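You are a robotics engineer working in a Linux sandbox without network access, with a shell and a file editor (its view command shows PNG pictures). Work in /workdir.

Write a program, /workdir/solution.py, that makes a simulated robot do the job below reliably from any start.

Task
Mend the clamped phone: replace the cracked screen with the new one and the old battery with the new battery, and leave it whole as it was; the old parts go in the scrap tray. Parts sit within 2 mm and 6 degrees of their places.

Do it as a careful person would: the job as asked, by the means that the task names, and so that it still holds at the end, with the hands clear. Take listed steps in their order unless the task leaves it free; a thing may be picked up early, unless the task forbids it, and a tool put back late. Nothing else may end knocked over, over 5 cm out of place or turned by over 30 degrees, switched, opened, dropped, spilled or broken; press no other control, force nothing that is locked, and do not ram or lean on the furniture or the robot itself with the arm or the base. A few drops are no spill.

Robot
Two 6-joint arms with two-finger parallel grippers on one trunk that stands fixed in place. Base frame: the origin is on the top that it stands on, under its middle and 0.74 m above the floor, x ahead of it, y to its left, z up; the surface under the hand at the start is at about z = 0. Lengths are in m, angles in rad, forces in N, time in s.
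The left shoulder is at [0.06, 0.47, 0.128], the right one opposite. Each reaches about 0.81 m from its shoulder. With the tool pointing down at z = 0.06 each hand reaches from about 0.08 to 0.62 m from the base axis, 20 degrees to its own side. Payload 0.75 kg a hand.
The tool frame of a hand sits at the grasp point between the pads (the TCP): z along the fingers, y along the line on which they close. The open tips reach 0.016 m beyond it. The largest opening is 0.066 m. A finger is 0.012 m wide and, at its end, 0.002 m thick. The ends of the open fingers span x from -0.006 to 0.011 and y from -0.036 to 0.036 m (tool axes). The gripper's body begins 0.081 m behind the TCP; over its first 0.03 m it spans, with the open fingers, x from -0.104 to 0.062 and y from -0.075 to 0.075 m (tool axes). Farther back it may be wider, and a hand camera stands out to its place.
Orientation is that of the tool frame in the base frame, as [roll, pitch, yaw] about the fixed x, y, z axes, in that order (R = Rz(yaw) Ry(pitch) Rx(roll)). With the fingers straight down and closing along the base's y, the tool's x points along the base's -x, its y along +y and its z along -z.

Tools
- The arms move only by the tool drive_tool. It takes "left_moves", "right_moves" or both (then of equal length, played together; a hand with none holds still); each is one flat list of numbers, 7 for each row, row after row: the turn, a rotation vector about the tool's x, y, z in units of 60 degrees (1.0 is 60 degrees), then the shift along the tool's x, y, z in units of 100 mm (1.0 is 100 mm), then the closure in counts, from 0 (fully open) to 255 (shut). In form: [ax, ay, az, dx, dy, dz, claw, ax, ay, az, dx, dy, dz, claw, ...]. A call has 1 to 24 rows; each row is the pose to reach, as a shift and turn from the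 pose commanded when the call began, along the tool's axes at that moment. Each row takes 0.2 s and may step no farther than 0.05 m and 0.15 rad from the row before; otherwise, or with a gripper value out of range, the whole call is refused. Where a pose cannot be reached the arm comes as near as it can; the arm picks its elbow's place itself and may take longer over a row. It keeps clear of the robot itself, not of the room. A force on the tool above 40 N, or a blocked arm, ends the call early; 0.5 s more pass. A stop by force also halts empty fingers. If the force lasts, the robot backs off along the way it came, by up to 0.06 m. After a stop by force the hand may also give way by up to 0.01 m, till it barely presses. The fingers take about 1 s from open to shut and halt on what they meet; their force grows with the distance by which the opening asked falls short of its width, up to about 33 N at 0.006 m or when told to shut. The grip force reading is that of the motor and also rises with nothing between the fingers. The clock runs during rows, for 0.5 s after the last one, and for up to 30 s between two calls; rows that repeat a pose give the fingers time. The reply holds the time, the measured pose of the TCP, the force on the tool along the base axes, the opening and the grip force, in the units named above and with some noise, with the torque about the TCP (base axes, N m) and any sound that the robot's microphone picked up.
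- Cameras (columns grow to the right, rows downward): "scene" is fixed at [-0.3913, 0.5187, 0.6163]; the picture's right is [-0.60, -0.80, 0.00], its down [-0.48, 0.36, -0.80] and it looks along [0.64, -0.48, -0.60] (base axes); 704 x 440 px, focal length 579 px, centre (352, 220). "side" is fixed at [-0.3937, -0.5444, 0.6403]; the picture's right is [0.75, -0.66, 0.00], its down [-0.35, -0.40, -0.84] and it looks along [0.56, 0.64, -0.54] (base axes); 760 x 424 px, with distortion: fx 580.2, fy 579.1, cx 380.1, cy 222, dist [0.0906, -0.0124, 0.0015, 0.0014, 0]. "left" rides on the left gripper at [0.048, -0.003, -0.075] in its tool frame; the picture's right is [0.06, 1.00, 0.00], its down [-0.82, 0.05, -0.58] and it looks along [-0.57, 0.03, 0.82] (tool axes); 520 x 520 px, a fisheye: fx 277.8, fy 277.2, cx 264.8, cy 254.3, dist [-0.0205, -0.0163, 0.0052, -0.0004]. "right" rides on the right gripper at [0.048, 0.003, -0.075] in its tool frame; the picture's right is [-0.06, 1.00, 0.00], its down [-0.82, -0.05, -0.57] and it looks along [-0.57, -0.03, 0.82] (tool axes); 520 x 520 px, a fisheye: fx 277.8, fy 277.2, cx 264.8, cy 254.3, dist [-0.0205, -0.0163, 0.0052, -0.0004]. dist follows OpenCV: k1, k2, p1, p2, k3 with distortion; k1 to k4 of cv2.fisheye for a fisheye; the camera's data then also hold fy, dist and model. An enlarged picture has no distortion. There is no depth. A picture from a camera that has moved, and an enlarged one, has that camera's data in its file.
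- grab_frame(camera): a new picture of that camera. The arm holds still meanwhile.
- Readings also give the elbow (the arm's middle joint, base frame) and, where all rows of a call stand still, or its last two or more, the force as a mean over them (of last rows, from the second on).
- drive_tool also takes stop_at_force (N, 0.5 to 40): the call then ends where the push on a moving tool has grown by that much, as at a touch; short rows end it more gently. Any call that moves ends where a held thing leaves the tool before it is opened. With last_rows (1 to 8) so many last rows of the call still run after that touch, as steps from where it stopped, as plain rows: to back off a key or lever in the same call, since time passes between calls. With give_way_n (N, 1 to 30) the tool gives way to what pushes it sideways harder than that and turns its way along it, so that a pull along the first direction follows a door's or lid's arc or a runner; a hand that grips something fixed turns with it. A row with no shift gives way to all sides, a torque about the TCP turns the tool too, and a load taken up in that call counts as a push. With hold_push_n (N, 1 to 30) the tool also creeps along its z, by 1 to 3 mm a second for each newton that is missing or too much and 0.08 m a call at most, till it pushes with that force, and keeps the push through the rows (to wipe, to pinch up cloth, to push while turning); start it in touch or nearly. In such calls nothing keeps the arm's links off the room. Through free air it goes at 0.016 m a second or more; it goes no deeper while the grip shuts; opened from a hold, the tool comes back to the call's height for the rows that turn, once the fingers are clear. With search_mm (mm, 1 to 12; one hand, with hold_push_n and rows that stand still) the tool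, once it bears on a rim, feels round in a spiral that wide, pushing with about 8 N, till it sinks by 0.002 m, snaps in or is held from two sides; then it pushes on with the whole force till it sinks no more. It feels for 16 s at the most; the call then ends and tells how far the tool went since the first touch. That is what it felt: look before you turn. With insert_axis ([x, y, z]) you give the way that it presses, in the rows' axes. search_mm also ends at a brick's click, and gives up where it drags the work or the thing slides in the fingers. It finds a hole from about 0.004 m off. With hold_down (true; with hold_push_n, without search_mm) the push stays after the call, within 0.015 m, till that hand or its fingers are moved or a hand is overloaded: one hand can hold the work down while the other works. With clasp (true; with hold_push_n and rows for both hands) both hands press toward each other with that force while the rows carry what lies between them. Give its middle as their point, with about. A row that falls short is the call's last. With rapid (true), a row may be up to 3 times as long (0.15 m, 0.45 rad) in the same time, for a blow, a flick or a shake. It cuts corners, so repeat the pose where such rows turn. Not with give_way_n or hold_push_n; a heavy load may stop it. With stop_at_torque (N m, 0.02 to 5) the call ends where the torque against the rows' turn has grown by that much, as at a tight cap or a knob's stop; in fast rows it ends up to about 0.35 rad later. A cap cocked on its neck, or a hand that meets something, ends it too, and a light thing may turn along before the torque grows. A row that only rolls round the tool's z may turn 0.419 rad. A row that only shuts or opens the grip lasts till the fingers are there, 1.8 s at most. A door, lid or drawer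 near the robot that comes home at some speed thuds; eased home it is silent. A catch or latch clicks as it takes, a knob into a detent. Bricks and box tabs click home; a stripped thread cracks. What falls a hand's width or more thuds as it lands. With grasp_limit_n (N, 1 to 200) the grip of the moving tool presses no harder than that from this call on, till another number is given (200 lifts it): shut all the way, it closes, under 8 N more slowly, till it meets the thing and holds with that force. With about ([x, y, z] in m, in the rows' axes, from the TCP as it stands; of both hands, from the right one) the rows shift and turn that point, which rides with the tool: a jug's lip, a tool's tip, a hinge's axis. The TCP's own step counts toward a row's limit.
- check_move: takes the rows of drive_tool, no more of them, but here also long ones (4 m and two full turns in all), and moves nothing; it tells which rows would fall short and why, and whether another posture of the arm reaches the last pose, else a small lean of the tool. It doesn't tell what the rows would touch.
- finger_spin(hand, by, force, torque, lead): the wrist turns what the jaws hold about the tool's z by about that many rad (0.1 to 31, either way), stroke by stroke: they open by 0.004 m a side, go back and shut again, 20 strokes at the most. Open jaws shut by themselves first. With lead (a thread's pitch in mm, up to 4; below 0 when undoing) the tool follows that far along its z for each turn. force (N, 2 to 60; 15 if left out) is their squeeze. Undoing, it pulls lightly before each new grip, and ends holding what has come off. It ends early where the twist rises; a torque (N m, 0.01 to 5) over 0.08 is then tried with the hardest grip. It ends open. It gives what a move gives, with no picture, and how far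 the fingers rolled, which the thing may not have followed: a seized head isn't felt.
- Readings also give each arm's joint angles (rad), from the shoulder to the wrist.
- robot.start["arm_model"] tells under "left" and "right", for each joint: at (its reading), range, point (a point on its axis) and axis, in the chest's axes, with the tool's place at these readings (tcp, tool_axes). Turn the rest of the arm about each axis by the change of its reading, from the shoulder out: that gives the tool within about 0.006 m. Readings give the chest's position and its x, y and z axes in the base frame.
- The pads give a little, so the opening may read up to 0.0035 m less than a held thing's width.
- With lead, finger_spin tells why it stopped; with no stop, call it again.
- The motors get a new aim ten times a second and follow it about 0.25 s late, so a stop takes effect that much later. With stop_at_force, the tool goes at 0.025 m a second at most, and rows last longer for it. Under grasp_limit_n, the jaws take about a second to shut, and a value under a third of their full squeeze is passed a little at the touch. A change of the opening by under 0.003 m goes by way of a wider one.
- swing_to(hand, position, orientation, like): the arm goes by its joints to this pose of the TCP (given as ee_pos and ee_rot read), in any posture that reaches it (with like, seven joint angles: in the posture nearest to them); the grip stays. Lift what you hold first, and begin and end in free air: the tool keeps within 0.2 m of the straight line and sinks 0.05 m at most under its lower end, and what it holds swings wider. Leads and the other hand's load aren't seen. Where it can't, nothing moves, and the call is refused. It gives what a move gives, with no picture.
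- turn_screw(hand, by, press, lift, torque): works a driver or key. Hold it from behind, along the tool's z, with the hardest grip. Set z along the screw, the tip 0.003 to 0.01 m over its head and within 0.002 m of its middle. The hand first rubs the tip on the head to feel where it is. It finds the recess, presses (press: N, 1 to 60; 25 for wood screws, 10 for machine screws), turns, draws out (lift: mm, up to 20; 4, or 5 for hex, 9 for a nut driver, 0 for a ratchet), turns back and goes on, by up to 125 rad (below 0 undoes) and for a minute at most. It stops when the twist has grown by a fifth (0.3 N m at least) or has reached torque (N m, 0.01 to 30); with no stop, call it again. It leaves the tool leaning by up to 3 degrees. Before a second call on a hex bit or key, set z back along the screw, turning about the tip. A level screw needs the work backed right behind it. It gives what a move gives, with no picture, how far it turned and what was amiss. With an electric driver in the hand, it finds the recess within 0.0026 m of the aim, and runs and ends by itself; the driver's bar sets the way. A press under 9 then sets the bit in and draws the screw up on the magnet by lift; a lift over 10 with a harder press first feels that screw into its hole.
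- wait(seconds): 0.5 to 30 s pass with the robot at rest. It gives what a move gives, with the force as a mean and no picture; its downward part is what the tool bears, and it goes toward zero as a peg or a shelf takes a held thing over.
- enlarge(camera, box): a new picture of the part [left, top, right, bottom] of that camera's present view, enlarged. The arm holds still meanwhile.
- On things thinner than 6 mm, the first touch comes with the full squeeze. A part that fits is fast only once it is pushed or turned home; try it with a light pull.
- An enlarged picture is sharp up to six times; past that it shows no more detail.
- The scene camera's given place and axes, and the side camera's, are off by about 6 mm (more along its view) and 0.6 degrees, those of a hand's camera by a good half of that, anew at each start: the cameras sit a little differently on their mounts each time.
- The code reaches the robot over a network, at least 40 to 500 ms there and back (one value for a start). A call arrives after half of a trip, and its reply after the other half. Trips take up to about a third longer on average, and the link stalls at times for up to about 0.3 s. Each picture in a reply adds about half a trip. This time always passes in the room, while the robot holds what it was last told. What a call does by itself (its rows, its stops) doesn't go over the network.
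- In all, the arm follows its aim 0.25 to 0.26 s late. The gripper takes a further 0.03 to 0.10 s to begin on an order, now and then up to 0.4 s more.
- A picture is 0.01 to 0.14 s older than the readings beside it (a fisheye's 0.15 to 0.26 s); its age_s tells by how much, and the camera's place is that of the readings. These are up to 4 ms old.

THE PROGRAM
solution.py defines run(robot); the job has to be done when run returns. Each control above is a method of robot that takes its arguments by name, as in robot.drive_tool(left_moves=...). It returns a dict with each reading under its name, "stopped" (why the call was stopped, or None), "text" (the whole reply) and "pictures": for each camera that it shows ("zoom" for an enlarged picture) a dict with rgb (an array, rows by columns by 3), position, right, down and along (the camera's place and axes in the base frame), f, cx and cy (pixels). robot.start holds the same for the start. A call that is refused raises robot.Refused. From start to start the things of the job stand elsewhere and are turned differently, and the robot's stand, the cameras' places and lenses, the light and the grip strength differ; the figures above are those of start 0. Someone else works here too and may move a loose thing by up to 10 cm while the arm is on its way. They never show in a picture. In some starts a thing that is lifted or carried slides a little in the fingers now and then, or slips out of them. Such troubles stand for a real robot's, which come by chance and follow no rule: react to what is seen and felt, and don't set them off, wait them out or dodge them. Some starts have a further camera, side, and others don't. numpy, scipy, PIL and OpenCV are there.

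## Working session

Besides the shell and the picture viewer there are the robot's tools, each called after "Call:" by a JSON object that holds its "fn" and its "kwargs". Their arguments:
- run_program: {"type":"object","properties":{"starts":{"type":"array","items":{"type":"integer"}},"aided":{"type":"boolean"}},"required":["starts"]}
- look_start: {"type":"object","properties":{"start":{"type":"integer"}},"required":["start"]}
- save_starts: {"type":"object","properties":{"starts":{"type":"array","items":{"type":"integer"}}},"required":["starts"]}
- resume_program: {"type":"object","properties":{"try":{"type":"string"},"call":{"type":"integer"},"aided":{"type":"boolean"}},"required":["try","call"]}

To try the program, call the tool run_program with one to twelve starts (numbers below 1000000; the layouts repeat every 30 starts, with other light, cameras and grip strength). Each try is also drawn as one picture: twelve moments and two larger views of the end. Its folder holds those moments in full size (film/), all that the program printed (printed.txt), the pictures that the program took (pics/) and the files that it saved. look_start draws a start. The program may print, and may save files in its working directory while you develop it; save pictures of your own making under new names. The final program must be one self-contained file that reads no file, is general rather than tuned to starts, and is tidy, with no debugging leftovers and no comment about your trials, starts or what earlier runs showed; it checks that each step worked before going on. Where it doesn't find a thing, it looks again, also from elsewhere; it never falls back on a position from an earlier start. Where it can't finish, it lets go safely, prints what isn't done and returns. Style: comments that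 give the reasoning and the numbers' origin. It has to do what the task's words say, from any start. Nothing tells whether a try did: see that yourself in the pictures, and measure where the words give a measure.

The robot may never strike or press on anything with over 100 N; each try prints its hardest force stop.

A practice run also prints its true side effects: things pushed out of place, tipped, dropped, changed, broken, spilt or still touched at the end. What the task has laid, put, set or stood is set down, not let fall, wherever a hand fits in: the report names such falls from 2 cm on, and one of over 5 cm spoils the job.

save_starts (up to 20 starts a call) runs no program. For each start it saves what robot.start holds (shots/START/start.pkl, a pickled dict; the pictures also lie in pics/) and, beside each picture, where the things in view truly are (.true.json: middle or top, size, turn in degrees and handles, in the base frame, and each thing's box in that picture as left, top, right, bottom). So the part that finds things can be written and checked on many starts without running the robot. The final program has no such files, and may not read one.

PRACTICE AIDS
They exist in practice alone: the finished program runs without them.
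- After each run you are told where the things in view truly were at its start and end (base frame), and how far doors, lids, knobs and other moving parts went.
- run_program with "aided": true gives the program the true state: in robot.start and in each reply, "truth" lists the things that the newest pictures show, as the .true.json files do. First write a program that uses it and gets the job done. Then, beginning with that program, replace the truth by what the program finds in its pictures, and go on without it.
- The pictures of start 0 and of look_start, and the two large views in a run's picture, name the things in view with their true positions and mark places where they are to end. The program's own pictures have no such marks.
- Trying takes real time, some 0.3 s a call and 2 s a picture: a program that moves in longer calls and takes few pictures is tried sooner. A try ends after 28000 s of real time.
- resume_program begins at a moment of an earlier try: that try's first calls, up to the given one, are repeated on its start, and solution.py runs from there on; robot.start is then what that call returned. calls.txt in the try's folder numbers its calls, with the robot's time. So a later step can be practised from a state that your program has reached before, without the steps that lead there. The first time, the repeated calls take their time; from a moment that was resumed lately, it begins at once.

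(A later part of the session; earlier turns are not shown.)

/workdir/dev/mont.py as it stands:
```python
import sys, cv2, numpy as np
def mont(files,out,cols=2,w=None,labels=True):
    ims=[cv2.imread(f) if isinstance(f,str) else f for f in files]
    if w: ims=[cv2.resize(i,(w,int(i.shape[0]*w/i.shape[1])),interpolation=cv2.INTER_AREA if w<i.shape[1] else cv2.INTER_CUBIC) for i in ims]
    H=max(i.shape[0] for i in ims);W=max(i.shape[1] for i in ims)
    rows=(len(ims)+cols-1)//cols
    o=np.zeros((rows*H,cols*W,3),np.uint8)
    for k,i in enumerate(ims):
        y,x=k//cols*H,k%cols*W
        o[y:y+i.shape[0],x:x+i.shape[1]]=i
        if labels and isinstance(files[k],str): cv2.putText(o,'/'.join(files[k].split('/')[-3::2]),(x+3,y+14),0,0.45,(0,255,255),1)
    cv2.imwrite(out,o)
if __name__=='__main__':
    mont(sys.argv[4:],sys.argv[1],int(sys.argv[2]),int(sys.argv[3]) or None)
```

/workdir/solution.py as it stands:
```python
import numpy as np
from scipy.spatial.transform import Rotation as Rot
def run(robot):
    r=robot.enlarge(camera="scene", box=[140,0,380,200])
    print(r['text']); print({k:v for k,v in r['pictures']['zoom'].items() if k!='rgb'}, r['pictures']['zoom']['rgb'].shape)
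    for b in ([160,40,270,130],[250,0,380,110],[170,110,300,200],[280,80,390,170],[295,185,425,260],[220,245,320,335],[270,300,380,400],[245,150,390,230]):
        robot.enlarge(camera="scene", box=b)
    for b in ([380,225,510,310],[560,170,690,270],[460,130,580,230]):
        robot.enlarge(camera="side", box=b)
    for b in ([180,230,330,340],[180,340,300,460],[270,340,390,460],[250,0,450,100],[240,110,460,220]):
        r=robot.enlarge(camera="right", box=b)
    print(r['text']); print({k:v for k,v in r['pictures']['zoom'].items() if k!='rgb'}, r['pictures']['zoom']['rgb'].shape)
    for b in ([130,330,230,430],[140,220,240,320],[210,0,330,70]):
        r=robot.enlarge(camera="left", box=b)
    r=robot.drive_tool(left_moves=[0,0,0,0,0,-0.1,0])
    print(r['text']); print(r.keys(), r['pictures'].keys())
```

View /workdir/dev/m1.png

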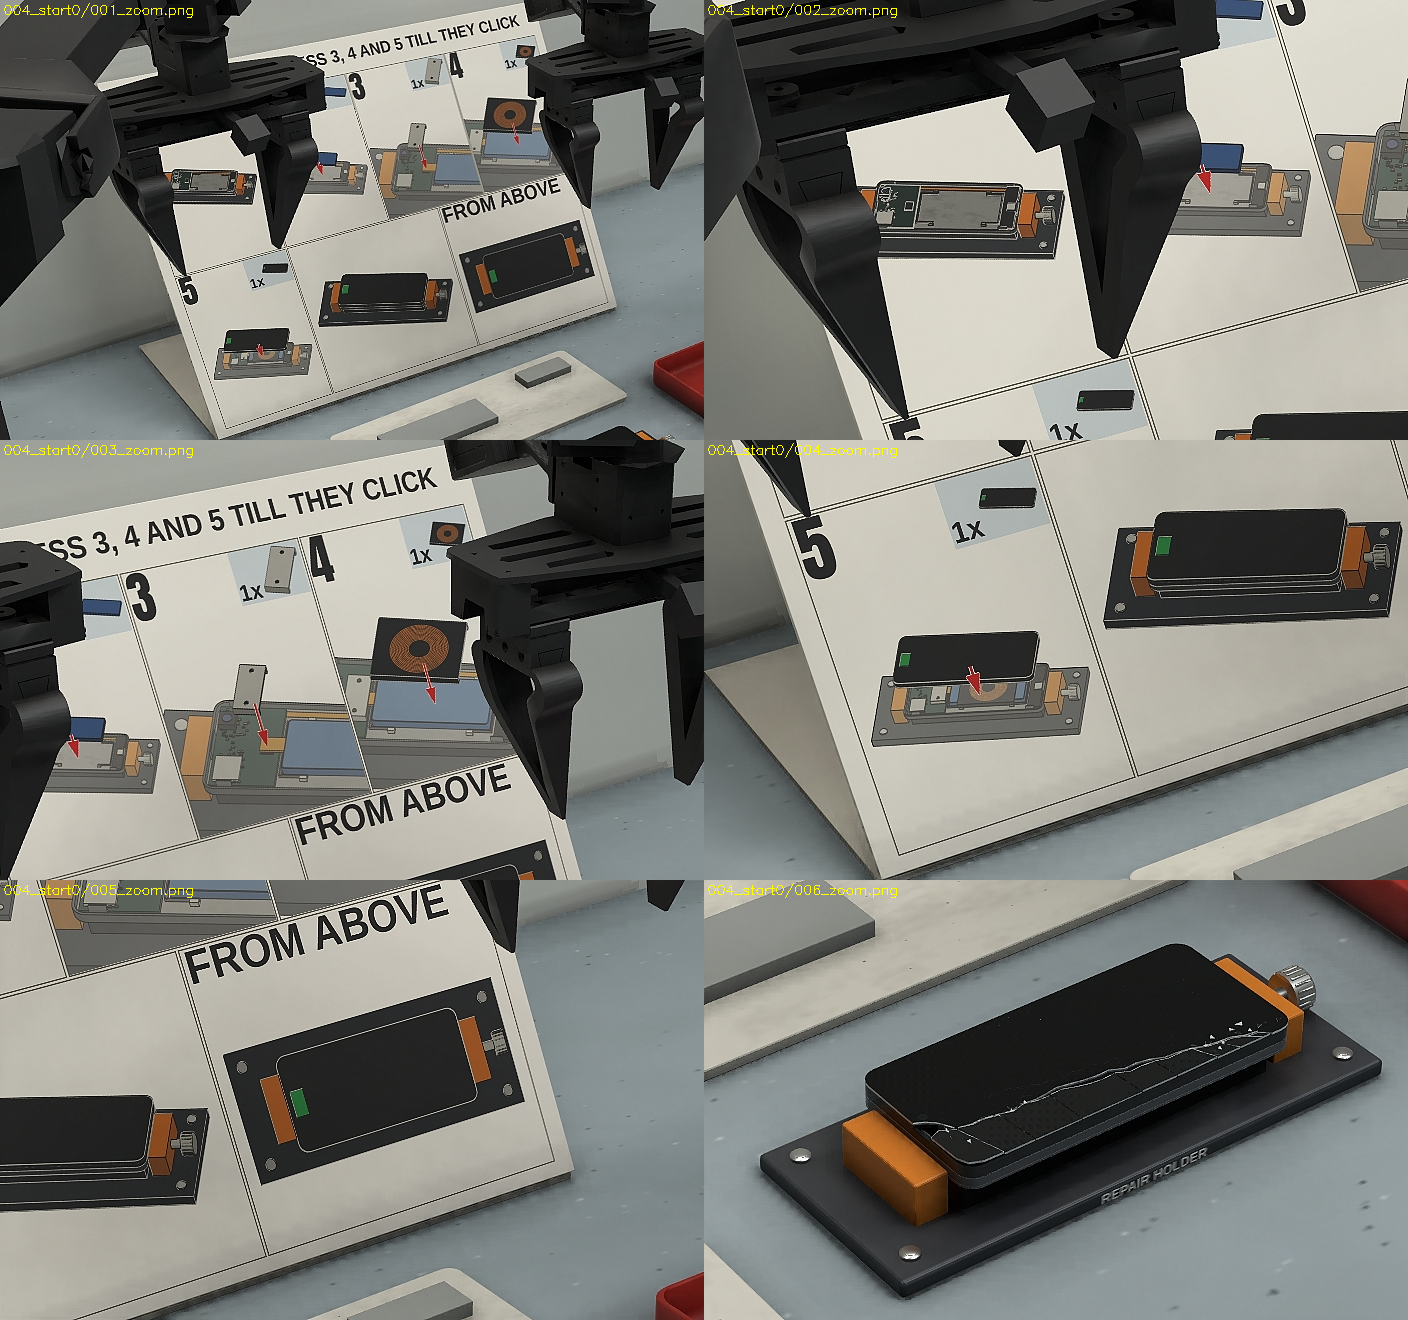

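View /workdir/dev/m2.png

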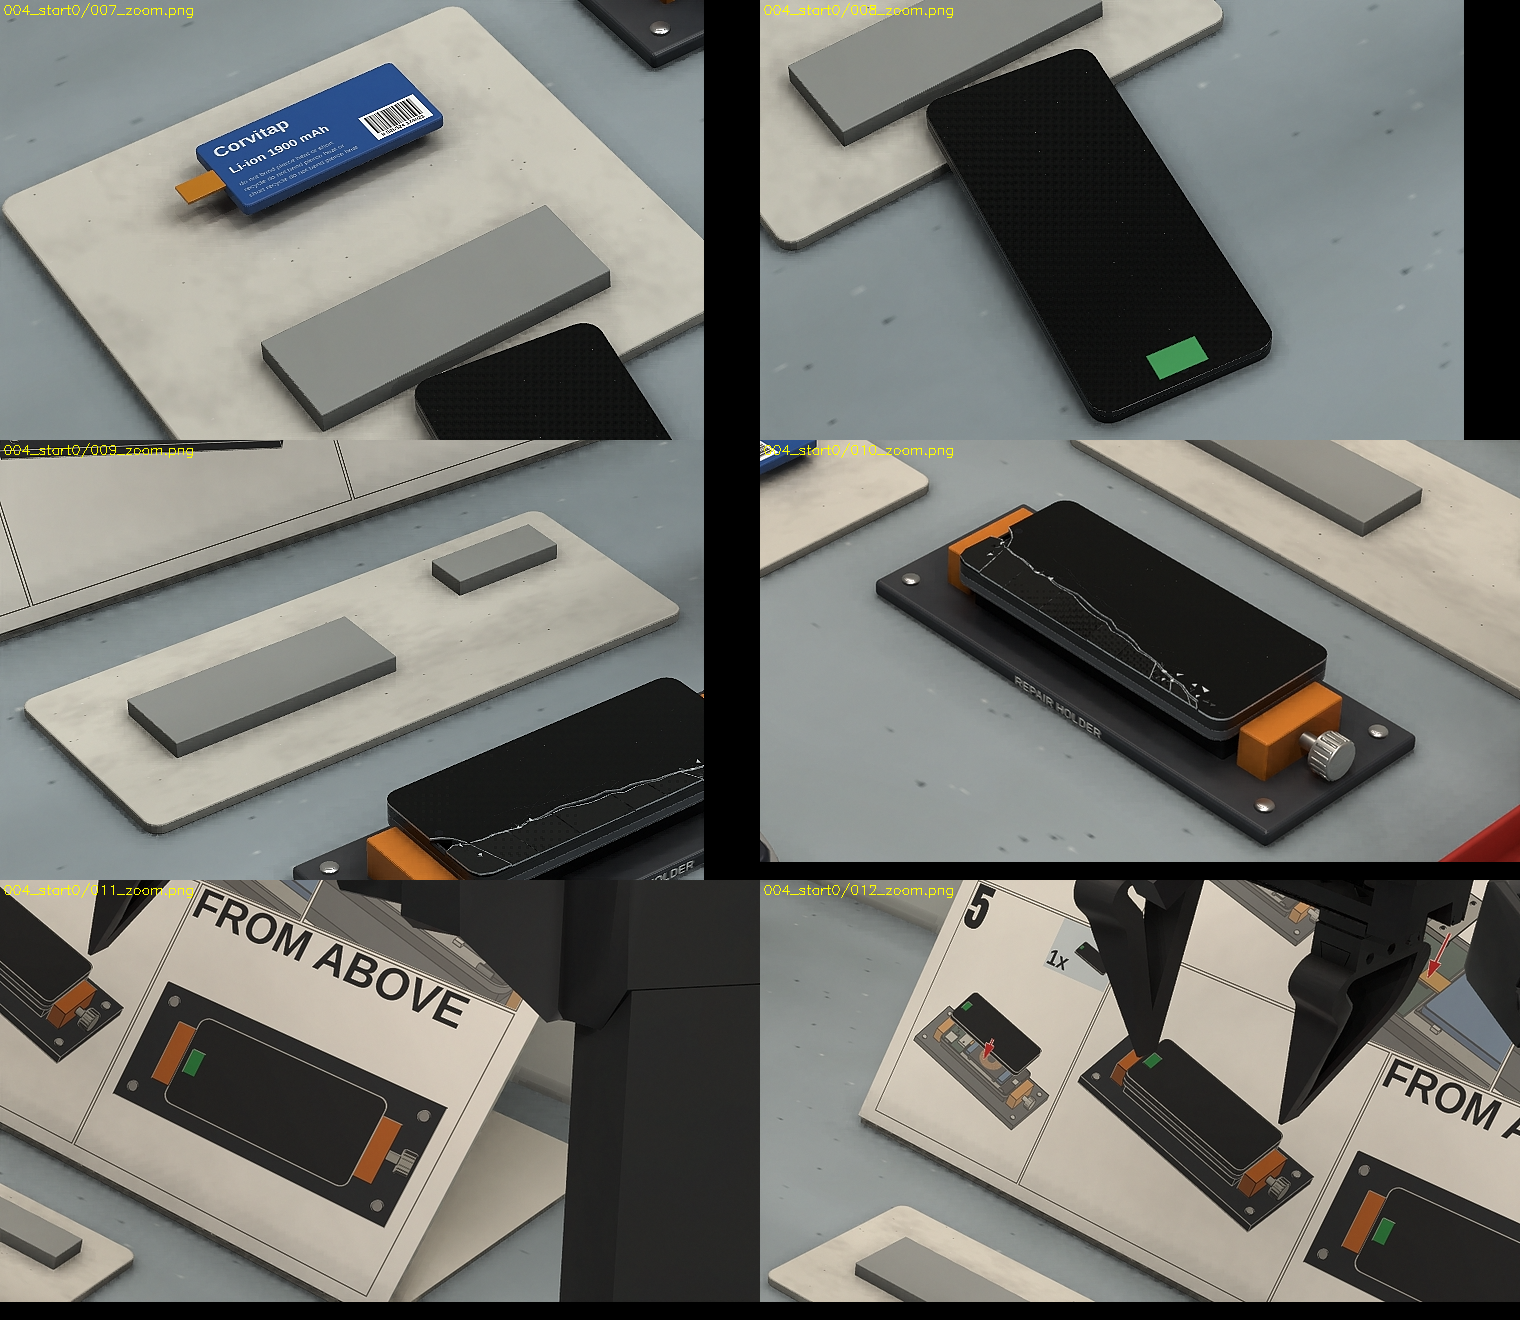

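View /workdir/dev/m3.png

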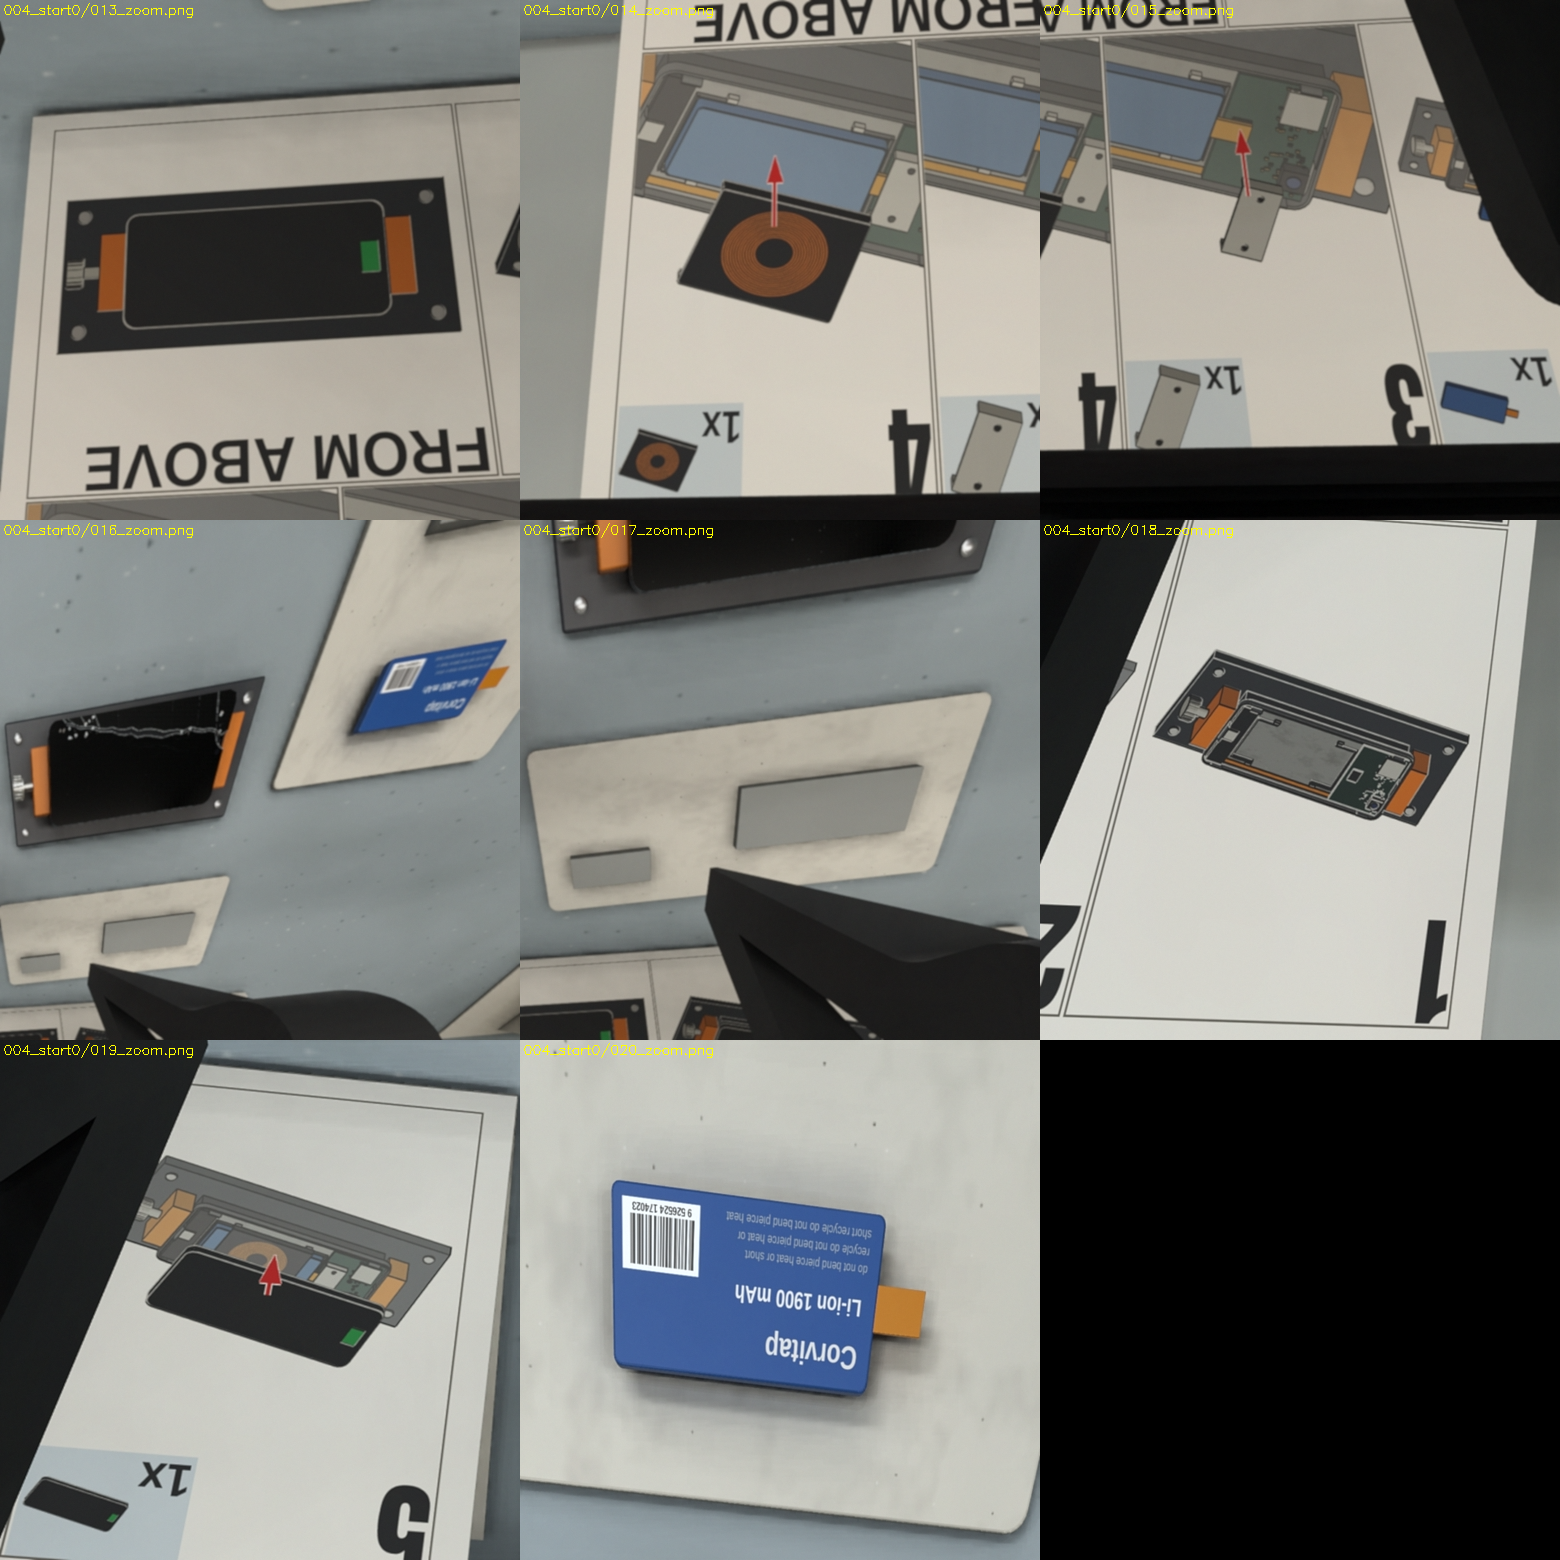

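```bash
cd /workdir
cat > dev/lib0.py <<'EOF'
import numpy as np, pickle, cv2
from scipy.spatial.transform import Rotation as Rot
np.set_printoptions(precision=4, suppress=True, linewidth=160)
LOG=[]
def T(R,p):
    M=np.eye(4); M[:3,:3]=R; M[:3,3]=p; return M
def inv(M): return T(M[:3,:3].T,-M[:3,:3].T@M[:3,3])
def rv(R): return Rot.from_matrix(R).as_rotvec()
def ex(v): return Rot.from_rotvec(v).as_matrix()
def down(yaw):
    "tool pointing down, tool x at this yaw"
    c,s=np.cos(yaw),np.sin(yaw)
    return np.array([[c,s,0],[s,-c,0],[0,0,-1.]])
class Arm:
    def __init__(s,robot,side):
        s.r=robot; s.side=side; s.last=robot.start; s.cmd=s.pose(); s.claw=0
    def pose(s):
        return T(Rot.from_euler('xyz',s.last[s.side+'_ee_rot']).as_matrix(),s.last[s.side+'_ee_pos'])
    def note(s,r,what):
        s.last=r
        LOG.append(dict(what=what,side=s.side,cmd=s.cmd.copy(),claw=s.claw,r={k:v for k,v in r.items() if k!='pictures'}))
        return r
    def swing(s,M):
        r=s.r.swing_to(hand=s.side,position=list(map(float,M[:3,3])),orientation=list(map(float,Rot.from_matrix(M[:3,:3]).as_euler('xyz'))))
        s.cmd=M.copy(); return s.note(r,'swing')
    def rows(s,poses,claw=None,**kw):
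        if claw is not None: s.claw=claw
        rows=[]
        for P in poses:
            D=inv(s.cmd)@P
            rows+=list(rv(D[:3,:3])/np.radians(60))+list(D[:3,3]*10)+[s.claw]
        r=s.r.drive_tool(**{s.side+'_moves':[float(x) for x in rows]},**kw)
        s.cmd=poses[-1].copy(); return s.note(r,('rows',len(poses),kw))
    def move(s,M,step=0.03,hold=0,claw=None,**kw):
        w=rv(M[:3,:3]@s.cmd[:3,:3].T); d=M[:3,3]-s.cmd[:3,3]
        n=int(max(1,np.ceil(np.linalg.norm(d)/step),np.ceil(np.linalg.norm(w)/0.14)))
        ps=[T(ex(w*k/n)@s.cmd[:3,:3],s.cmd[:3,3]+d*k/n) for k in range(1,n+1)]+[M]*hold
        for i in range(0,len(ps),24): r=s.rows(ps[i:i+24],claw,**kw)
        return r
    def wait(s,t): return s.note(s.r.wait(seconds=t),'wait')
    def show(s,tag=''):
        P=s.pose(); L=s.last; d=s.side
        print(tag,'t=%.1f'%L['time_s'],'p',P[:3,3],'err mm',((P[:3,3]-s.cmd[:3,3])*1e3).round(1),'deg',np.degrees(rv(P[:3,:3]@s.cmd[:3,:3].T)).round(2),'F',L[d+'_contact_force'],'open',L[d+'_opening'],L[d+'_grasp_force'],L['stopped'] or '')
def savelog(): pickle.dump(LOG,open('log.pkl','wb'))
EOF
cat > dev/e1.py <<'EOF'
def run(robot):
    L=Arm(robot,'left'); R=Arm(robot,'right')
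    print(robot.start['truth'])
    R.swing(T(down(np.pi),[0.30,-0.30,0.22])); R.show('Rswing'); print(R.last['text'])
    M=T(down(np.pi/2),[0.243,0.01,0.14])
    L.swing(M); L.show('swing'); print(L.last['text'])
    L.wait(1.0); L.show('wait')
    robot.grab_frame(camera='left'); robot.grab_frame(camera='scene')
    M[2,3]=0.08
    L.move(M); L.show('down')
    L.wait(1.0); L.show('wait')
    robot.grab_frame(camera='left')
    for ax in range(3):
        for k in [1,1,1,1,1,1,1,1,-1,-1,-1,-1,-1,-1,-1,-1,-1,-1,-1,-1,1,1,1,1]:
            M=L.cmd.copy(); M[ax,3]+=0.001*k
            L.move(M); L.show('ax%d %+d'%(ax,k))
        robot.grab_frame(camera='left')
    savelog()
EOF
cat dev/lib0.py dev/e1.py > solution.py
```

```text
(no output)
```

Call:
{"fn": "run_program", "kwargs": {"starts": [0], "aided": true}}

```text
start 0: the program ran to its end; ended at 70 s after 83 calls; force stops 0; side effects: none; picture: runs/005_start0/film.png
truly, at the start (base frame, m): new battery middle [0.226, 0.227, 0.014], turned -90.0 degrees; new screen middle [0.051, 0.234, 0.006], turned -9.0 degrees; cracked screen middle [0.243, 0.01, 0.027], turned -90.0 degrees; scrap top [0.268, -0.235, 0.004], turned -90.0 degrees; parts board middle [0.383, 0.01, 0.006], turned -90.0 degrees; scrap tray middle [0.268, -0.235, 0.012], turned -90.0 degrees; leaflet middle [0.57, -0.003, 0.133], turned -92.0 degrees; parts board middle [0.184, 0.229, 0.006], turned -90.0 degrees; earpiece middle [0.275, 0.52, 0.007], turned -90.0 degrees; key mat middle [0.211, 0.525, 0.015], turned -90.0 degrees; front shell middle [0.336, 0.565, 0.011], turned -90.0 degrees; parts board middle [0.273, 0.565, 0.006], turned -90.0 degrees; display window middle [0.275, 0.605, 0.013],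 turned -90.0 degrees
truly, at the end (base frame, m): new battery middle [0.226, 0.227, 0.014], turned -90.0 degrees; new screen middle [0.051, 0.234, 0.006], turned -9.0 degrees; cracked screen middle [0.243, 0.01, 0.027], turned -90.0 degrees; scrap top [0.268, -0.235, 0.004], turned -90.0 degrees; parts board middle [0.383, 0.01, 0.006], turned -90.0 degrees; scrap tray middle [0.268, -0.235, 0.012], turned -90.0 degrees; parts board middle [0.184, 0.229, 0.006], turned -90.0 degrees; leaflet middle [0.57, -0.003, 0.133], turned -92.0 degrees
.02] F [0.2, -1.5, -0.7] open 0.0659 0.1 
ax2 +1 t=53.5 p [0.2416 0.0138 0.0691] err mm [ -1.4   3.8 -15.9] deg [1.78 0.89 0.03] F [0.1, 0.4, -0.6] open 0.0659 0.1 
ax2 +1 t=54.3 p [0.2415 0.014  0.0693] err mm [ -1.5   4.  -16.7] deg [1.89 0.89 0.03] F [0.3, -1.5, -2.0] open 0.0659 0.1 
ax2 +1 t=55.1 p [0.2416 0.0139 0.0694] err mm [ -1.4   3.9 -17.6] deg [1.78 0.89 0.03] F [0.6, -1.1, -1.6] open 0.0659 0.1 
ax2 +1 t=56.0 p [0.2413 0.0147 0.0699] err mm [ -1.7   4.7 -18.1] deg [2.12 1.01 0.03] F [-1.4, 1.9, -1.4] open 0.0659 0.1 
ax2 -1 t=56.8 p [0.2413 0.0146 0.0701] err mm [ -1.7   4.6 -16.9] deg [2.01 1.01 0.03] F [-0.7, 0.1, -2.3] open 0.0659 0.1 
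ax2 -1 t=57.7 p [0.2414 0.0143 0.0703] err mm [ -1.6   4.3 -15.7] deg [2.01 0.89 0.03] F [0.6, 0.0, -0.7] open 0.0659 0.1 
ax2 -1 t=58.5 p [0.2415 0.0137 0.0703] err mm [ -1.5   3.7 -14.7] deg [1.78 0.78 0.02] F [1.8, -3.7, -0.2] open 0.0659 0.1 
ax2 -1 t=59.3 p [0.242  0.0129 0.0703] err mm [ -1.    2.9 -13.7] deg [1.49 0.78 0.02] F [1.1, -2.5, -0.2] open 0.0659 0.0 
ax2 -1 t=60.2 p [0.2422 0.0124 0.0703] err mm [ -0.8   2.4 -12.7] deg [1.38 0.72 0.02] F [2.2, -2.9, 0.6] open 0.0659 0.1 
ax2 -1 t=61.0 p [0.2421 0.0125 0.0703] err mm [ -0.9   2.5 -11.7] deg [1.38 0.72 0.02] F [1.2, -4.2, 0.6] open 0.0659 0.0 
ax2 -1 t=61.9 p [0.2421 0.0123 0.0704] err mm [ -0.9   2.3 -10.6] deg [1.26 0.72 0.02] F [0.7, -2.5, 0.0] open 0.0659 0.1 
ax2 -1 t=62.7 p [0.2422 0.012  0.0699] err mm [ -0.8   2.  -10.1] deg [1.2  0.61 0.02] F [2.1, -4.5, 1.5] open 0.0659 0.1 
ax2 -1 t=63.5 p [0.2423 0.0119 0.0686] err mm [ -0.7   1.9 -10.4] deg [1.09 0.61 0.02] F [1.0, -4.4, 0.8] open 0.0659 0.1 
ax2 -1 t=64.4 p [0.2421 0.012  0.0679] err mm [ -0.9   2.  -10.1] deg [1.09 0.61 0.02] F [2.1, -3.5, 0.2] open 0.0659 0.0 
ax2 -1 t=65.2 p [0.2421 0.0119 0.0676] err mm [-0.9  1.9 -9.4] deg [0.97 0.49 0.02] F [0.9, -2.5, 0.9] open 0.0659 0.1 
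ax2 -1 t=66.1 p [0.2421 0.0119 0.0674] err mm [-0.9  1.9 -8.6] deg [0.97 0.49 0.02] F [0.9, -3.4, 0.5] open 0.0659 0.1 
ax2 +1 t=66.9 p [0.2422 0.012  0.0674] err mm [-0.8  2.  -9.6] deg [0.97 0.49 0.02] F [1.0, -3.0, 0.9] open 0.0659 0.1 
ax2 +1 t=67.8 p [0.2421 0.0123 0.0674] err mm [ -0.9   2.3 -10.6] deg [1.09 0.61 0.02] F [1.1, -1.3, 0.2] open 0.0659 0.0 
ax2 +1 t=68.6 p [0.2416 0.013  0.0675] err mm [ -1.4   3.  -11.5] deg [1.26 0.61 0.02] F [0.5, -0.6, -0.9] open 0.0659 0.0 
ax2 +1 t=69.4 p [0.2416 0.0131 0.0675] err mm [ -1.4   3.1 -12.5] deg [1.26 0.72 0.02] F [0.5, -0.1, 0.1] open 0.0659 0.0
```

```bash
cd /workdir; cut -c1-170 runs/005_start0/printed.txt | sed -n 2,85p; ls runs/005_start0 runs/005_start0/pics; P=runs/005_start0/pics; python3 dev/mont.py dev/m1.png 3 0 $P/001_left.png $P/002_scene.png $P/003_left.png
```

```text
Rswing t=1.7 p [ 0.2994 -0.297   0.2148] err mm [-0.6  3.  -5.2] deg [-0.84  0.92  0.1 ] F [2.5, 3.9, 1.9] open 0.0662 0.1 
time_s: 1.7
left_ee_pos: [0.3463, 0.2343, 0.2518]
left_ee_rot: [3.128, -0.017, 3.14]
left_contact_force: [-0.9, 0.9, -1.7]
left_wrist_torque: [-0.04, -0.04, 0.0]
left_opening: 0.0659
left_grasp_force: 0.0
left_joint angles: [0.688, 0.058, 0.0, 1.422, 0.002, 1.684, 0.686]
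left_elbow: [0.1168, 0.4201, 0.4243]
right_ee_pos: [0.2994, -0.297, 0.2148]
right_ee_rot: [-3.127, -0.016, -3.14]
right_contact_force: [2.5, 3.9, 1.9]
right_wrist_torque: [0.05, 0.08, -0.07]
right_opening: 0.0662
right_grasp_force: 0.1
right_joint angles: [0.627, -0.195, 0.0, 1.831, -0.002, 1.527, 0.623]
right_elbow: [0.0603, -0.4668, 0.4355]
chest position: [-0.0, 0.0, 0.1281]
chest axes: [[1.0, 0.0, 0.0], [0.0, 1.0, 0.0], [0.0, 0.0, 1.0]]
swing t=3.3 p [0.2416 0.0147 0.131 ] err mm [-1.4  4.7 -9. ] deg [1.37 0.61 0.42] F [-2.5, 6.9, -1.6] open 0.0659 0.0 
time_s: 3.3
left_ee_pos: [0.2416, 0.0147, 0.131]
left_ee_rot: [-3.131, -0.024, 1.578]
left_contact_force: [-2.5, 6.9, -1.6]
left_wrist_torque: [0.07, 0.03, 0.05]
left_opening: 0.0659
left_grasp_force: 0.0
left_joint angles: [1.19, 0.506, 0.0, 1.169, 0.002, 1.494, -0.375]
left_elbow: [0.132, 0.2865, 0.3618]
right_ee_pos: [0.2993, -0.2979, 0.2144]
right_ee_rot: [-3.127, -0.018, -3.14]
right_contact_force: [3.6, 4.0, 2.5]
right_wrist_torque: [0.02, 0.05, -0.07]
right_opening: 0.0662
right_grasp_force: 0.1
right_joint angles: [0.625, -0.197, 0.0, 1.834, -0.002, 1.527, 0.621]
right_elbow: [0.0603, -0.4668, 0.4355]
chest position: [-0.0, 0.0, 0.1281]
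chest axes: [[1.0, 0.0, 0.0], [0.0, 1.0, 0.0], [0.0, 0.0, 1.0]]
wait t=5.0 p [0.2419 0.0139 0.1309] err mm [-1.1  3.9 -9.1] deg [1.32 0.61 0.31] F [-1.7, 6.3, -0.7] open 0.0659 0.0 
down t=6.6 p [0.2424 0.0117 0.0757] err mm [-0.6  1.7 -4.3] deg [0.57 0.32 0.19] F [0.1, -0.5, 3.0] open 0.0659 0.0 
wait t=8.2 p [0.2422 0.0119 0.0744] err mm [-0.8  1.9 -5.6] deg [0.69 0.38 0.19] F [-0.8, 1.2, 1.6] open 0.0659 0.0 
ax0 +1 t=9.3 p [0.2422 0.0119 0.074 ] err mm [-1.8  1.9 -6. ] deg [0.69 0.38 0.13] F [-1.3, 1.8, 1.5] open 0.0659 0.0 
ax0 +1 t=10.1 p [0.2425 0.012  0.0738] err mm [-2.5  2.  -6.2] deg [0.69 0.38 0.13] F [-1.4, 1.6, 1.2] open 0.0659 0.0 
ax0 +1 t=11.0 p [0.2425 0.012  0.0737] err mm [-3.5  2.  -6.3] deg [ 0.69  0.43 -0.1 ] F [-1.0, 2.6, 1.2] open 0.0659 0.1 
ax0 +1 t=11.8 p [0.2427 0.0122 0.072 ] err mm [-4.3  2.2 -8. ] deg [ 0.92  0.49 -0.1 ] F [-2.9, 4.8, 0.0] open 0.0659 0.1 
ax0 +1 t=12.7 p [0.2434 0.0132 0.0713] err mm [-4.6  3.2 -8.7] deg [ 1.09  0.61 -0.1 ] F [-3.6, 6.9, 0.0] open 0.0659 0.1 
ax0 +1 t=13.5 p [0.245  0.0136 0.0715] err mm [-4.   3.6 -8.5] deg [ 1.2   0.61 -0.1 ] F [-3.1, 7.0, -0.5] open 0.0659 0.1 
ax0 +1 t=14.3 p [0.2458 0.0134 0.0718] err mm [-4.2  3.4 -8.2] deg [ 1.2   0.61 -0.1 ] F [-3.1, 6.6, 0.2] open 0.0659 0.1 
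ax0 +1 t=15.2 p [0.2468 0.0131 0.0712] err mm [-4.2  3.1 -8.8] deg [ 1.2   0.61 -0.1 ] F [-3.8, 7.3, -0.5] open 0.0659 0.0 
ax0 -1 t=16.0 p [0.2471 0.013  0.0711] err mm [-2.9  3.  -8.9] deg [ 1.2   0.61 -0.1 ] F [-1.0, 3.7, -0.8] open 0.0659 0.0 
ax0 -1 t=16.9 p [0.2472 0.013  0.0711] err mm [-1.8  3.  -8.9] deg [ 1.2   0.61 -0.1 ] F [-2.5, 3.9, -0.8] open 0.0659 0.1 
ax0 -1 t=17.7 p [0.2472 0.013  0.0711] err mm [-0.8  3.  -8.9] deg [ 1.2   0.61 -0.1 ] F [-1.1, 3.2, 0.0] open 0.0659 0.0 
ax0 -1 t=18.5 p [0.2473 0.0128 0.0711] err mm [ 0.3  2.8 -8.9] deg [ 1.09  0.61 -0.1 ] F [-0.1, -0.2, 1.1] open 0.0659 0.0 
ax0 -1 t=19.4 p [0.2473 0.0128 0.071 ] err mm [ 1.3  2.8 -9. ] deg [ 1.09  0.61 -0.1 ] F [0.3, -1.6, 2.0] open 0.0659 0.0 
ax0 -1 t=20.2 p [0.2473 0.0127 0.0707] err mm [ 2.3  2.7 -9.3] deg [1.09 0.61 0.02] F [1.5, -3.4, 1.0] open 0.0659 0.2 
ax0 -1 t=21.1 p [0.2465 0.0131 0.0692] err mm [  2.5   3.1 -10.8] deg [1.2  0.61 0.13] F [2.2, -3.8, 0.6] open 0.0659 0.0 
ax0 -1 t=21.9 p [0.2456 0.0132 0.0688] err mm [  2.6   3.2 -11.2] deg [1.2  0.61 0.13] F [2.5, -4.2, 0.4] open 0.0659 0.1 
ax0 -1 t=22.8 p [0.2446 0.0137 0.0677] err mm [  2.6   3.7 -12.3] deg [1.43 0.72 0.14] F [2.5, -5.1, -0.3] open 0.0659 0.0 
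ax0 -1 t=23.6 p [0.2431 0.0136 0.067 ] err mm [  2.1   3.6 -13. ] deg [1.43 0.72 0.14] F [2.6, -5.0, 0.4] open 0.0659 0.0 
ax0 -1 t=24.4 p [0.2428 0.0136 0.067 ] err mm [  2.8   3.6 -13. ] deg [1.43 0.72 0.14] F [1.3, -4.3, 0.5] open 0.0659 0.0 
ax0 -1 t=25.3 p [0.2414 0.0135 0.0665] err mm [  2.4   3.5 -13.5] deg [1.49 0.72 0.08] F [2.5, -4.1, 1.2] open 0.0659 0.1 
ax0 +1 t=26.1 p [0.2413 0.0136 0.0665] err mm [  1.3   3.6 -13.5] deg [1.49 0.72 0.08] F [2.0, -4.8, 0.4] open 0.0659 0.1 
ax0 +1 t=26.9 p [0.2412 0.0136 0.0665] err mm [  0.2   3.6 -13.5] deg [1.49 0.72 0.08] F [0.8, -3.2, -0.5] open 0.0659 0.0 
ax0 +1 t=27.8 p [0.2411 0.0137 0.0665] err mm [ -0.9   3.7 -13.5] deg [1.49 0.72 0.08] F [0.1, 0.3, -0.2] open 0.0659 0.1 
ax0 +1 t=28.6 p [0.241  0.0138 0.0666] err mm [ -2.    3.8 -13.4] deg [1.6  0.78 0.14] F [-0.4, -0.4, -0.3] open 0.0659 0.0 
ax1 +1 t=29.7 p [0.2411 0.0137 0.0667] err mm [ -1.9   2.7 -13.3] deg [1.6  0.72 0.08] F [-0.3, 0.1, -0.6] open 0.0659 0.1 
ax1 +1 t=30.5 p [0.2412 0.0134 0.0667] err mm [ -1.8   1.4 -13.3] deg [1.49 0.67 0.08] F [2.0, -6.2, 0.2] open 0.0659 0.0 
ax1 +1 t=31.4 p [0.2412 0.0135 0.0667] err mm [ -1.8   0.5 -13.3] deg [1.49 0.67 0.08] F [2.1, -5.3, 0.1] open 0.0659 0.0 
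ax1 +1 t=32.2 p [0.2402 0.0158 0.0638] err mm [ -2.8   1.8 -16.2] deg [1.83 0.9  0.14] F [2.6, -7.9, 0.4] open 0.0659 0.2 
ax1 +1 t=33.0 p [0.2401 0.0169 0.0634] err mm [ -2.9   1.9 -16.6] deg [1.89 0.89 0.03] F [2.6, -8.7, -0.5] open 0.0659 0.1 
ax1 +1 t=33.9 p [0.2397 0.0179 0.0634] err mm [ -3.3   1.9 -16.6] deg [1.89 0.89 0.03] F [2.9, -7.6, -1.1] open 0.0659 0.0 
ax1 +1 t=34.7 p [0.2391 0.019  0.0632] err mm [ -3.9   2.  -16.8] deg [1.89 0.89 0.03] F [2.8, -7.8, -0.2] open 0.0659 0.0 
ax1 +1 t=35.6 p [0.2389 0.0196 0.0627] err mm [ -4.1   1.6 -17.3] deg [ 1.89  0.89 -0.09] F [3.5, -8.3, -0.5] open 0.0659 0.1 
ax1 -1 t=36.4 p [0.239  0.0197 0.0628] err mm [ -4.    2.7 -17.2] deg [ 1.89  0.89 -0.09] F [1.3, -4.2, -1.5] open 0.0659 0.1 
ax1 -1 t=37.2 p [0.239  0.0198 0.063 ] err mm [ -4.    3.8 -17. ] deg [ 1.89  0.89 -0.09] F [-0.6, 0.1, -1.3] open 0.0659 0.1 
ax1 -1 t=38.1 p [0.2389 0.02   0.0632] err mm [ -4.1   5.  -16.8] deg [ 2.01  0.89 -0.09] F [-1.6, 2.1, -1.5] open 0.0659 0.0 
ax1 -1 t=38.9 p [0.2394 0.0187 0.0654] err mm [ -3.6   4.7 -14.6] deg [ 1.78  0.89 -0.09] F [-2.3, 2.9, -1.6] open 0.0659 0.0 
ax1 -1 t=39.8 p [0.2401 0.0173 0.0681] err mm [ -2.9   4.3 -11.9] deg [1.49 0.72 0.02] F [-2.2, 4.8, -1.2] open 0.0659 0.2 
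ax1 -1 t=40.6 p [0.2407 0.0162 0.0692] err mm [ -2.3   4.2 -10.8] deg [1.32 0.72 0.02] F [-2.7, 5.4, -0.6] open 0.0659 0.1 
ax1 -1 t=41.5 p [0.2408 0.0161 0.0693] err mm [ -2.2   5.1 -10.7] deg [1.32 0.72 0.02] F [-1.0, 5.9, -1.5] open 0.0659 0.1 
ax1 -1 t=42.3 p [0.2412 0.0148 0.0706] err mm [-1.8  4.8 -9.4] deg [1.2  0.61 0.02] F [-2.8, 6.7, -0.9] open 0.0659 0.0 
ax1 -1 t=43.1 p [0.2416 0.0137 0.0708] err mm [-1.4  4.7 -9.2] deg [1.2  0.61 0.02] F [-4.0, 7.2, -1.2] open 0.0659 0.1 
runs/005_start0:
calls.txt
film
film.png
log.pkl
pics
printed.txt
solution.py

runs/005_start0/pics:
000_left.json
000_left.png
000_right.json
000_right.png
000_scene.json
000_scene.png
000_side.json
000_side.png
004_left.json
004_left.png
006_scene.json
006_scene.png
009_left.json
009_left.png
038_left.json
038_left.png
067_left.json
067_left.png
096_left.json
096_left.png[ WARN:0@0.009] global loadsave.cpp:275 findDecoder imread_('runs/005_start0/pics/001_left.png'): can't open/read file: check file path/integrity
[ WARN:0@0.009] global loadsave.cpp:275 findDecoder imread_('runs/005_start0/pics/002_scene.png'): can't open/read file: check file path/integrity
[ WARN:0@0.009] global loadsave.cpp:275 findDecoder imread_('runs/005_start0/pics/003_left.png'): can't open/read file: check file path/integrity
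Traceback (most recent call last):
  File "/workdir/dev/mont.py", line 14, in <module>
    mont(sys.argv[4:],sys.argv[1],int(sys.argv[2]),int(sys.argv[3]) or None)
    ~~~~^^^^^^^^^^^^^^^^^^^^^^^^^^^^^^^^^^^^^^^^^^^^^^^^^^^^^^^^^^^^^^^^^^^^
  File "/workdir/dev/mont.py", line 5, in mont
    H=max(i.shape[0] for i in ims);W=max(i.shape[1] for i in ims)
  File "/workdir/dev/mont.py", line 5, in <genexpr>
    H=max(i.shape[0] for i in ims);W=max(i.shape[1] for i in ims)
          ^^^^^^^
AttributeError: 'NoneType' object has no attribute 'shape'
```

View /workdir/dev/m1.png

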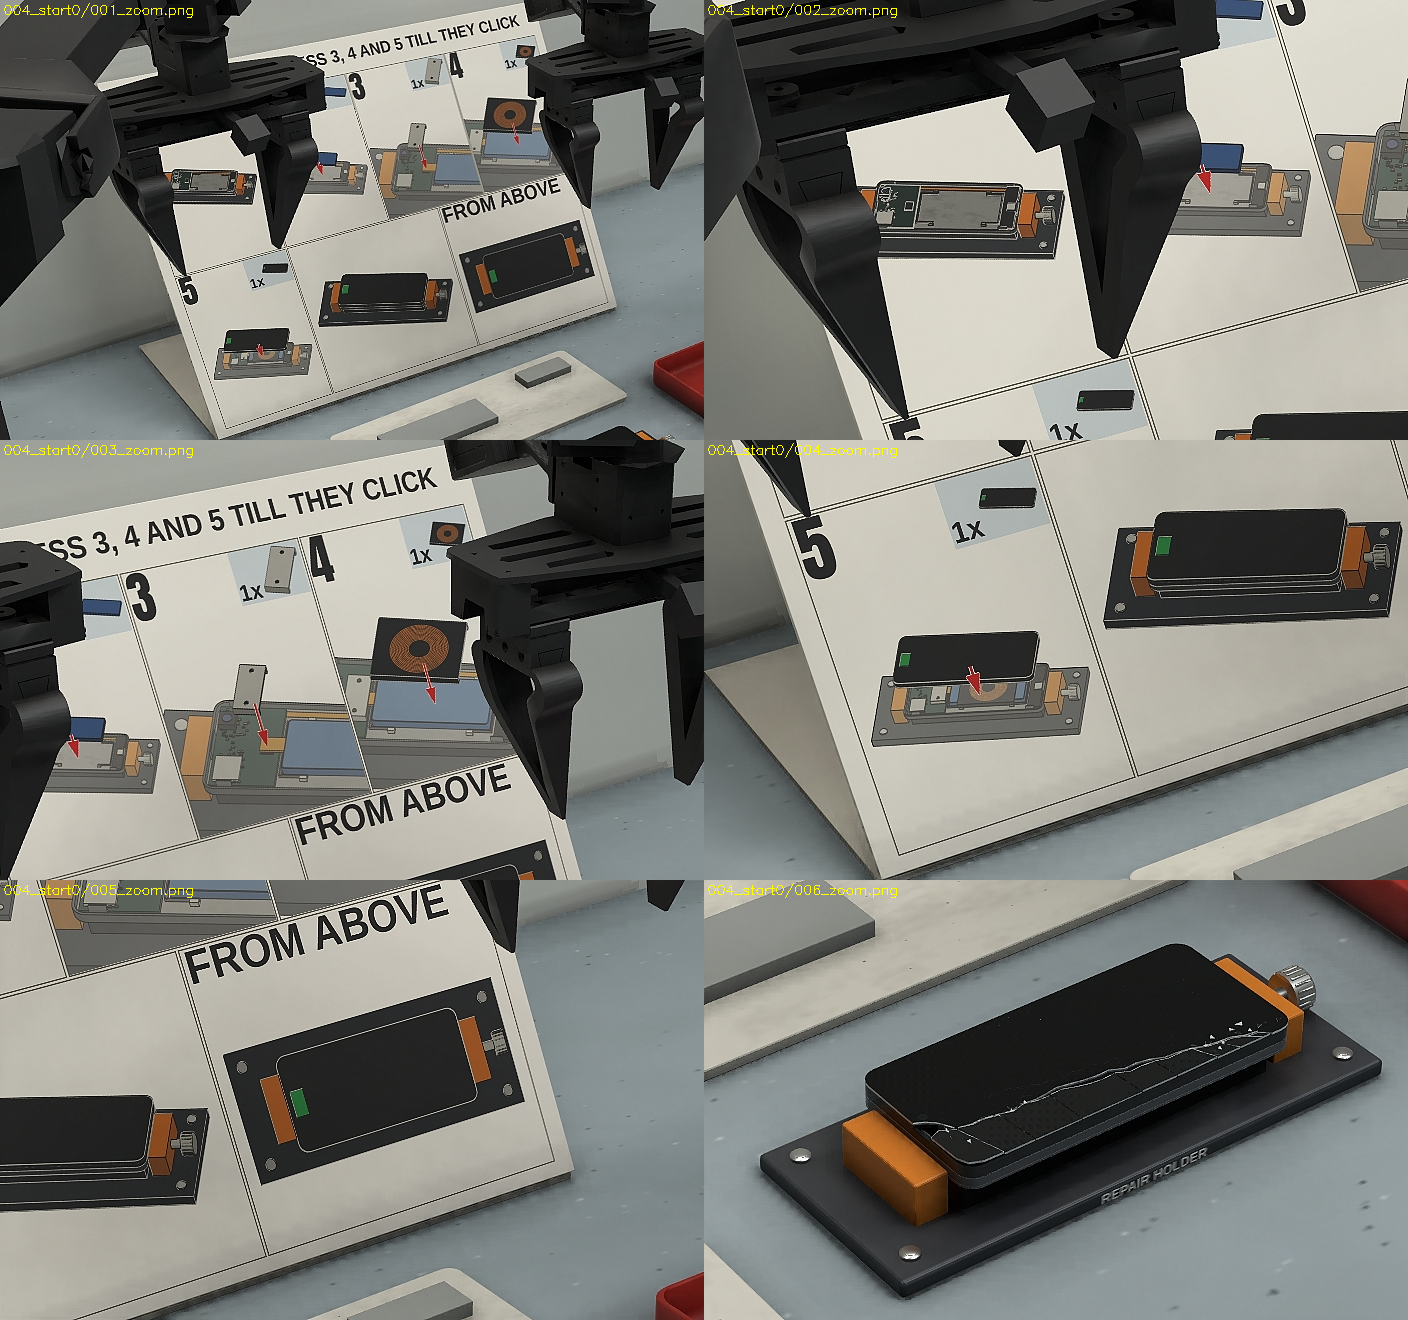

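```bash
cd /workdir; P=runs/005_start0/pics; python3 dev/mont.py dev/m1.png 3 0 $P/004_left.png $P/009_left.png $P/006_scene.png
cat > dev/kin.py <<'EOF'
import sys; sys.path.insert(0,'/workdir/dev')
from lib0 import *
J6=[0,1,3,4,5,6]
class Kin:
    def __init__(s,m,chest=np.array([0,0,0.128])):
        s.at=np.array(m['at'])[J6]; s.pt=np.array(m['point'])[J6]+chest; s.ax=np.array(m['axis'],float)[J6]
        s.ax/=np.linalg.norm(s.ax,axis=1)[:,None]
        s.T0=T(Rot.from_matrix(np.array(m['tool_axes']).T).as_matrix(),np.array(m['tcp'])+chest)
    def fk(s,q):
        M=np.eye(4); A=[];P=[]
        for a,p,d in zip(s.ax,s.pt,q-s.at):
            A.append(M[:3,:3]@a); P.append(M[:3,:3]@p+M[:3,3])
            R=ex(a*d); M=M@T(R,p-R@p)
        M=M@s.T0; A=np.array(A);P=np.array(P)
        return M,np.vstack([np.cross(A,M[:3,3]-P).T,A.T])
    def ik(s,M,q):
        q=np.array(q,float)
        for _ in range(30):
            F,J=s.fk(q); e=np.r_[M[:3,3]-F[:3,3],rv(M[:3,:3]@F[:3,:3].T)]
            d=np.linalg.solve(J,e); q+=d*min(1,0.3/np.abs(d).max()) if np.abs(d).max()>0 else 0
            if np.abs(d).max()<1e-9: break
        return q
def rpose(r,side): return T(Rot.from_euler('xyz',r[side+'_ee_rot']).as_matrix(),r[side+'_ee_pos'])
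EOF
python3 - <<'EOF'
import sys; sys.path.insert(0,'/workdir/dev')
from kin import *
st=pickle.load(open('shots/0/start.pkl','rb')); K=Kin(st['arm_model']['left'])
log=pickle.load(open('runs/005_start0/log.pkl','rb'))
np.set_printoptions(precision=1)
rows=[]
for e in log[1:]:
    r=e['r']; q=np.array(r['left_joint angles'])[J6]; F,J=K.fk(q); M=rpose(r,'left')
    qc=K.ik(e['cmd'],q); qm=K.ik(M,q)
    tau=J.T@np.r_[r['left_contact_force'],r['left_wrist_torque']]
    rows.append(np.r_[qc,q,qm,tau,(F[:3,3]-M[:3,3])])
rows=np.array(rows)
print('fk err',np.abs(rows[:,24:]).max(0)*1e3)
import matplotlib; matplotlib.use('Agg'); import matplotlib.pyplot as plt
f,a=plt.subplots(6,2,figsize=(16,13))
for j in range(6):
    a[j,0].plot(rows[3:,j]*1e3,'.-');a[j,0].plot(rows[3:,6+j]*1e3,'.-');a[j,0].plot(rows[3:,12+j]*1e3,'-'); a[j,0].grid()
    a[j,1].plot((rows[3:,j]-rows[3:,6+j])*1e3,rows[3:,18+j],'.'); a[j,1].grid()
plt.tight_layout(); plt.savefig('dev/p.png',dpi=80)
EOF
```

```text
fk err [0.7 0.5 0.8]Traceback (most recent call last):
  File "<stdin>", line 14, in <module>
ModuleNotFoundError: No module named 'matplotlib'
```

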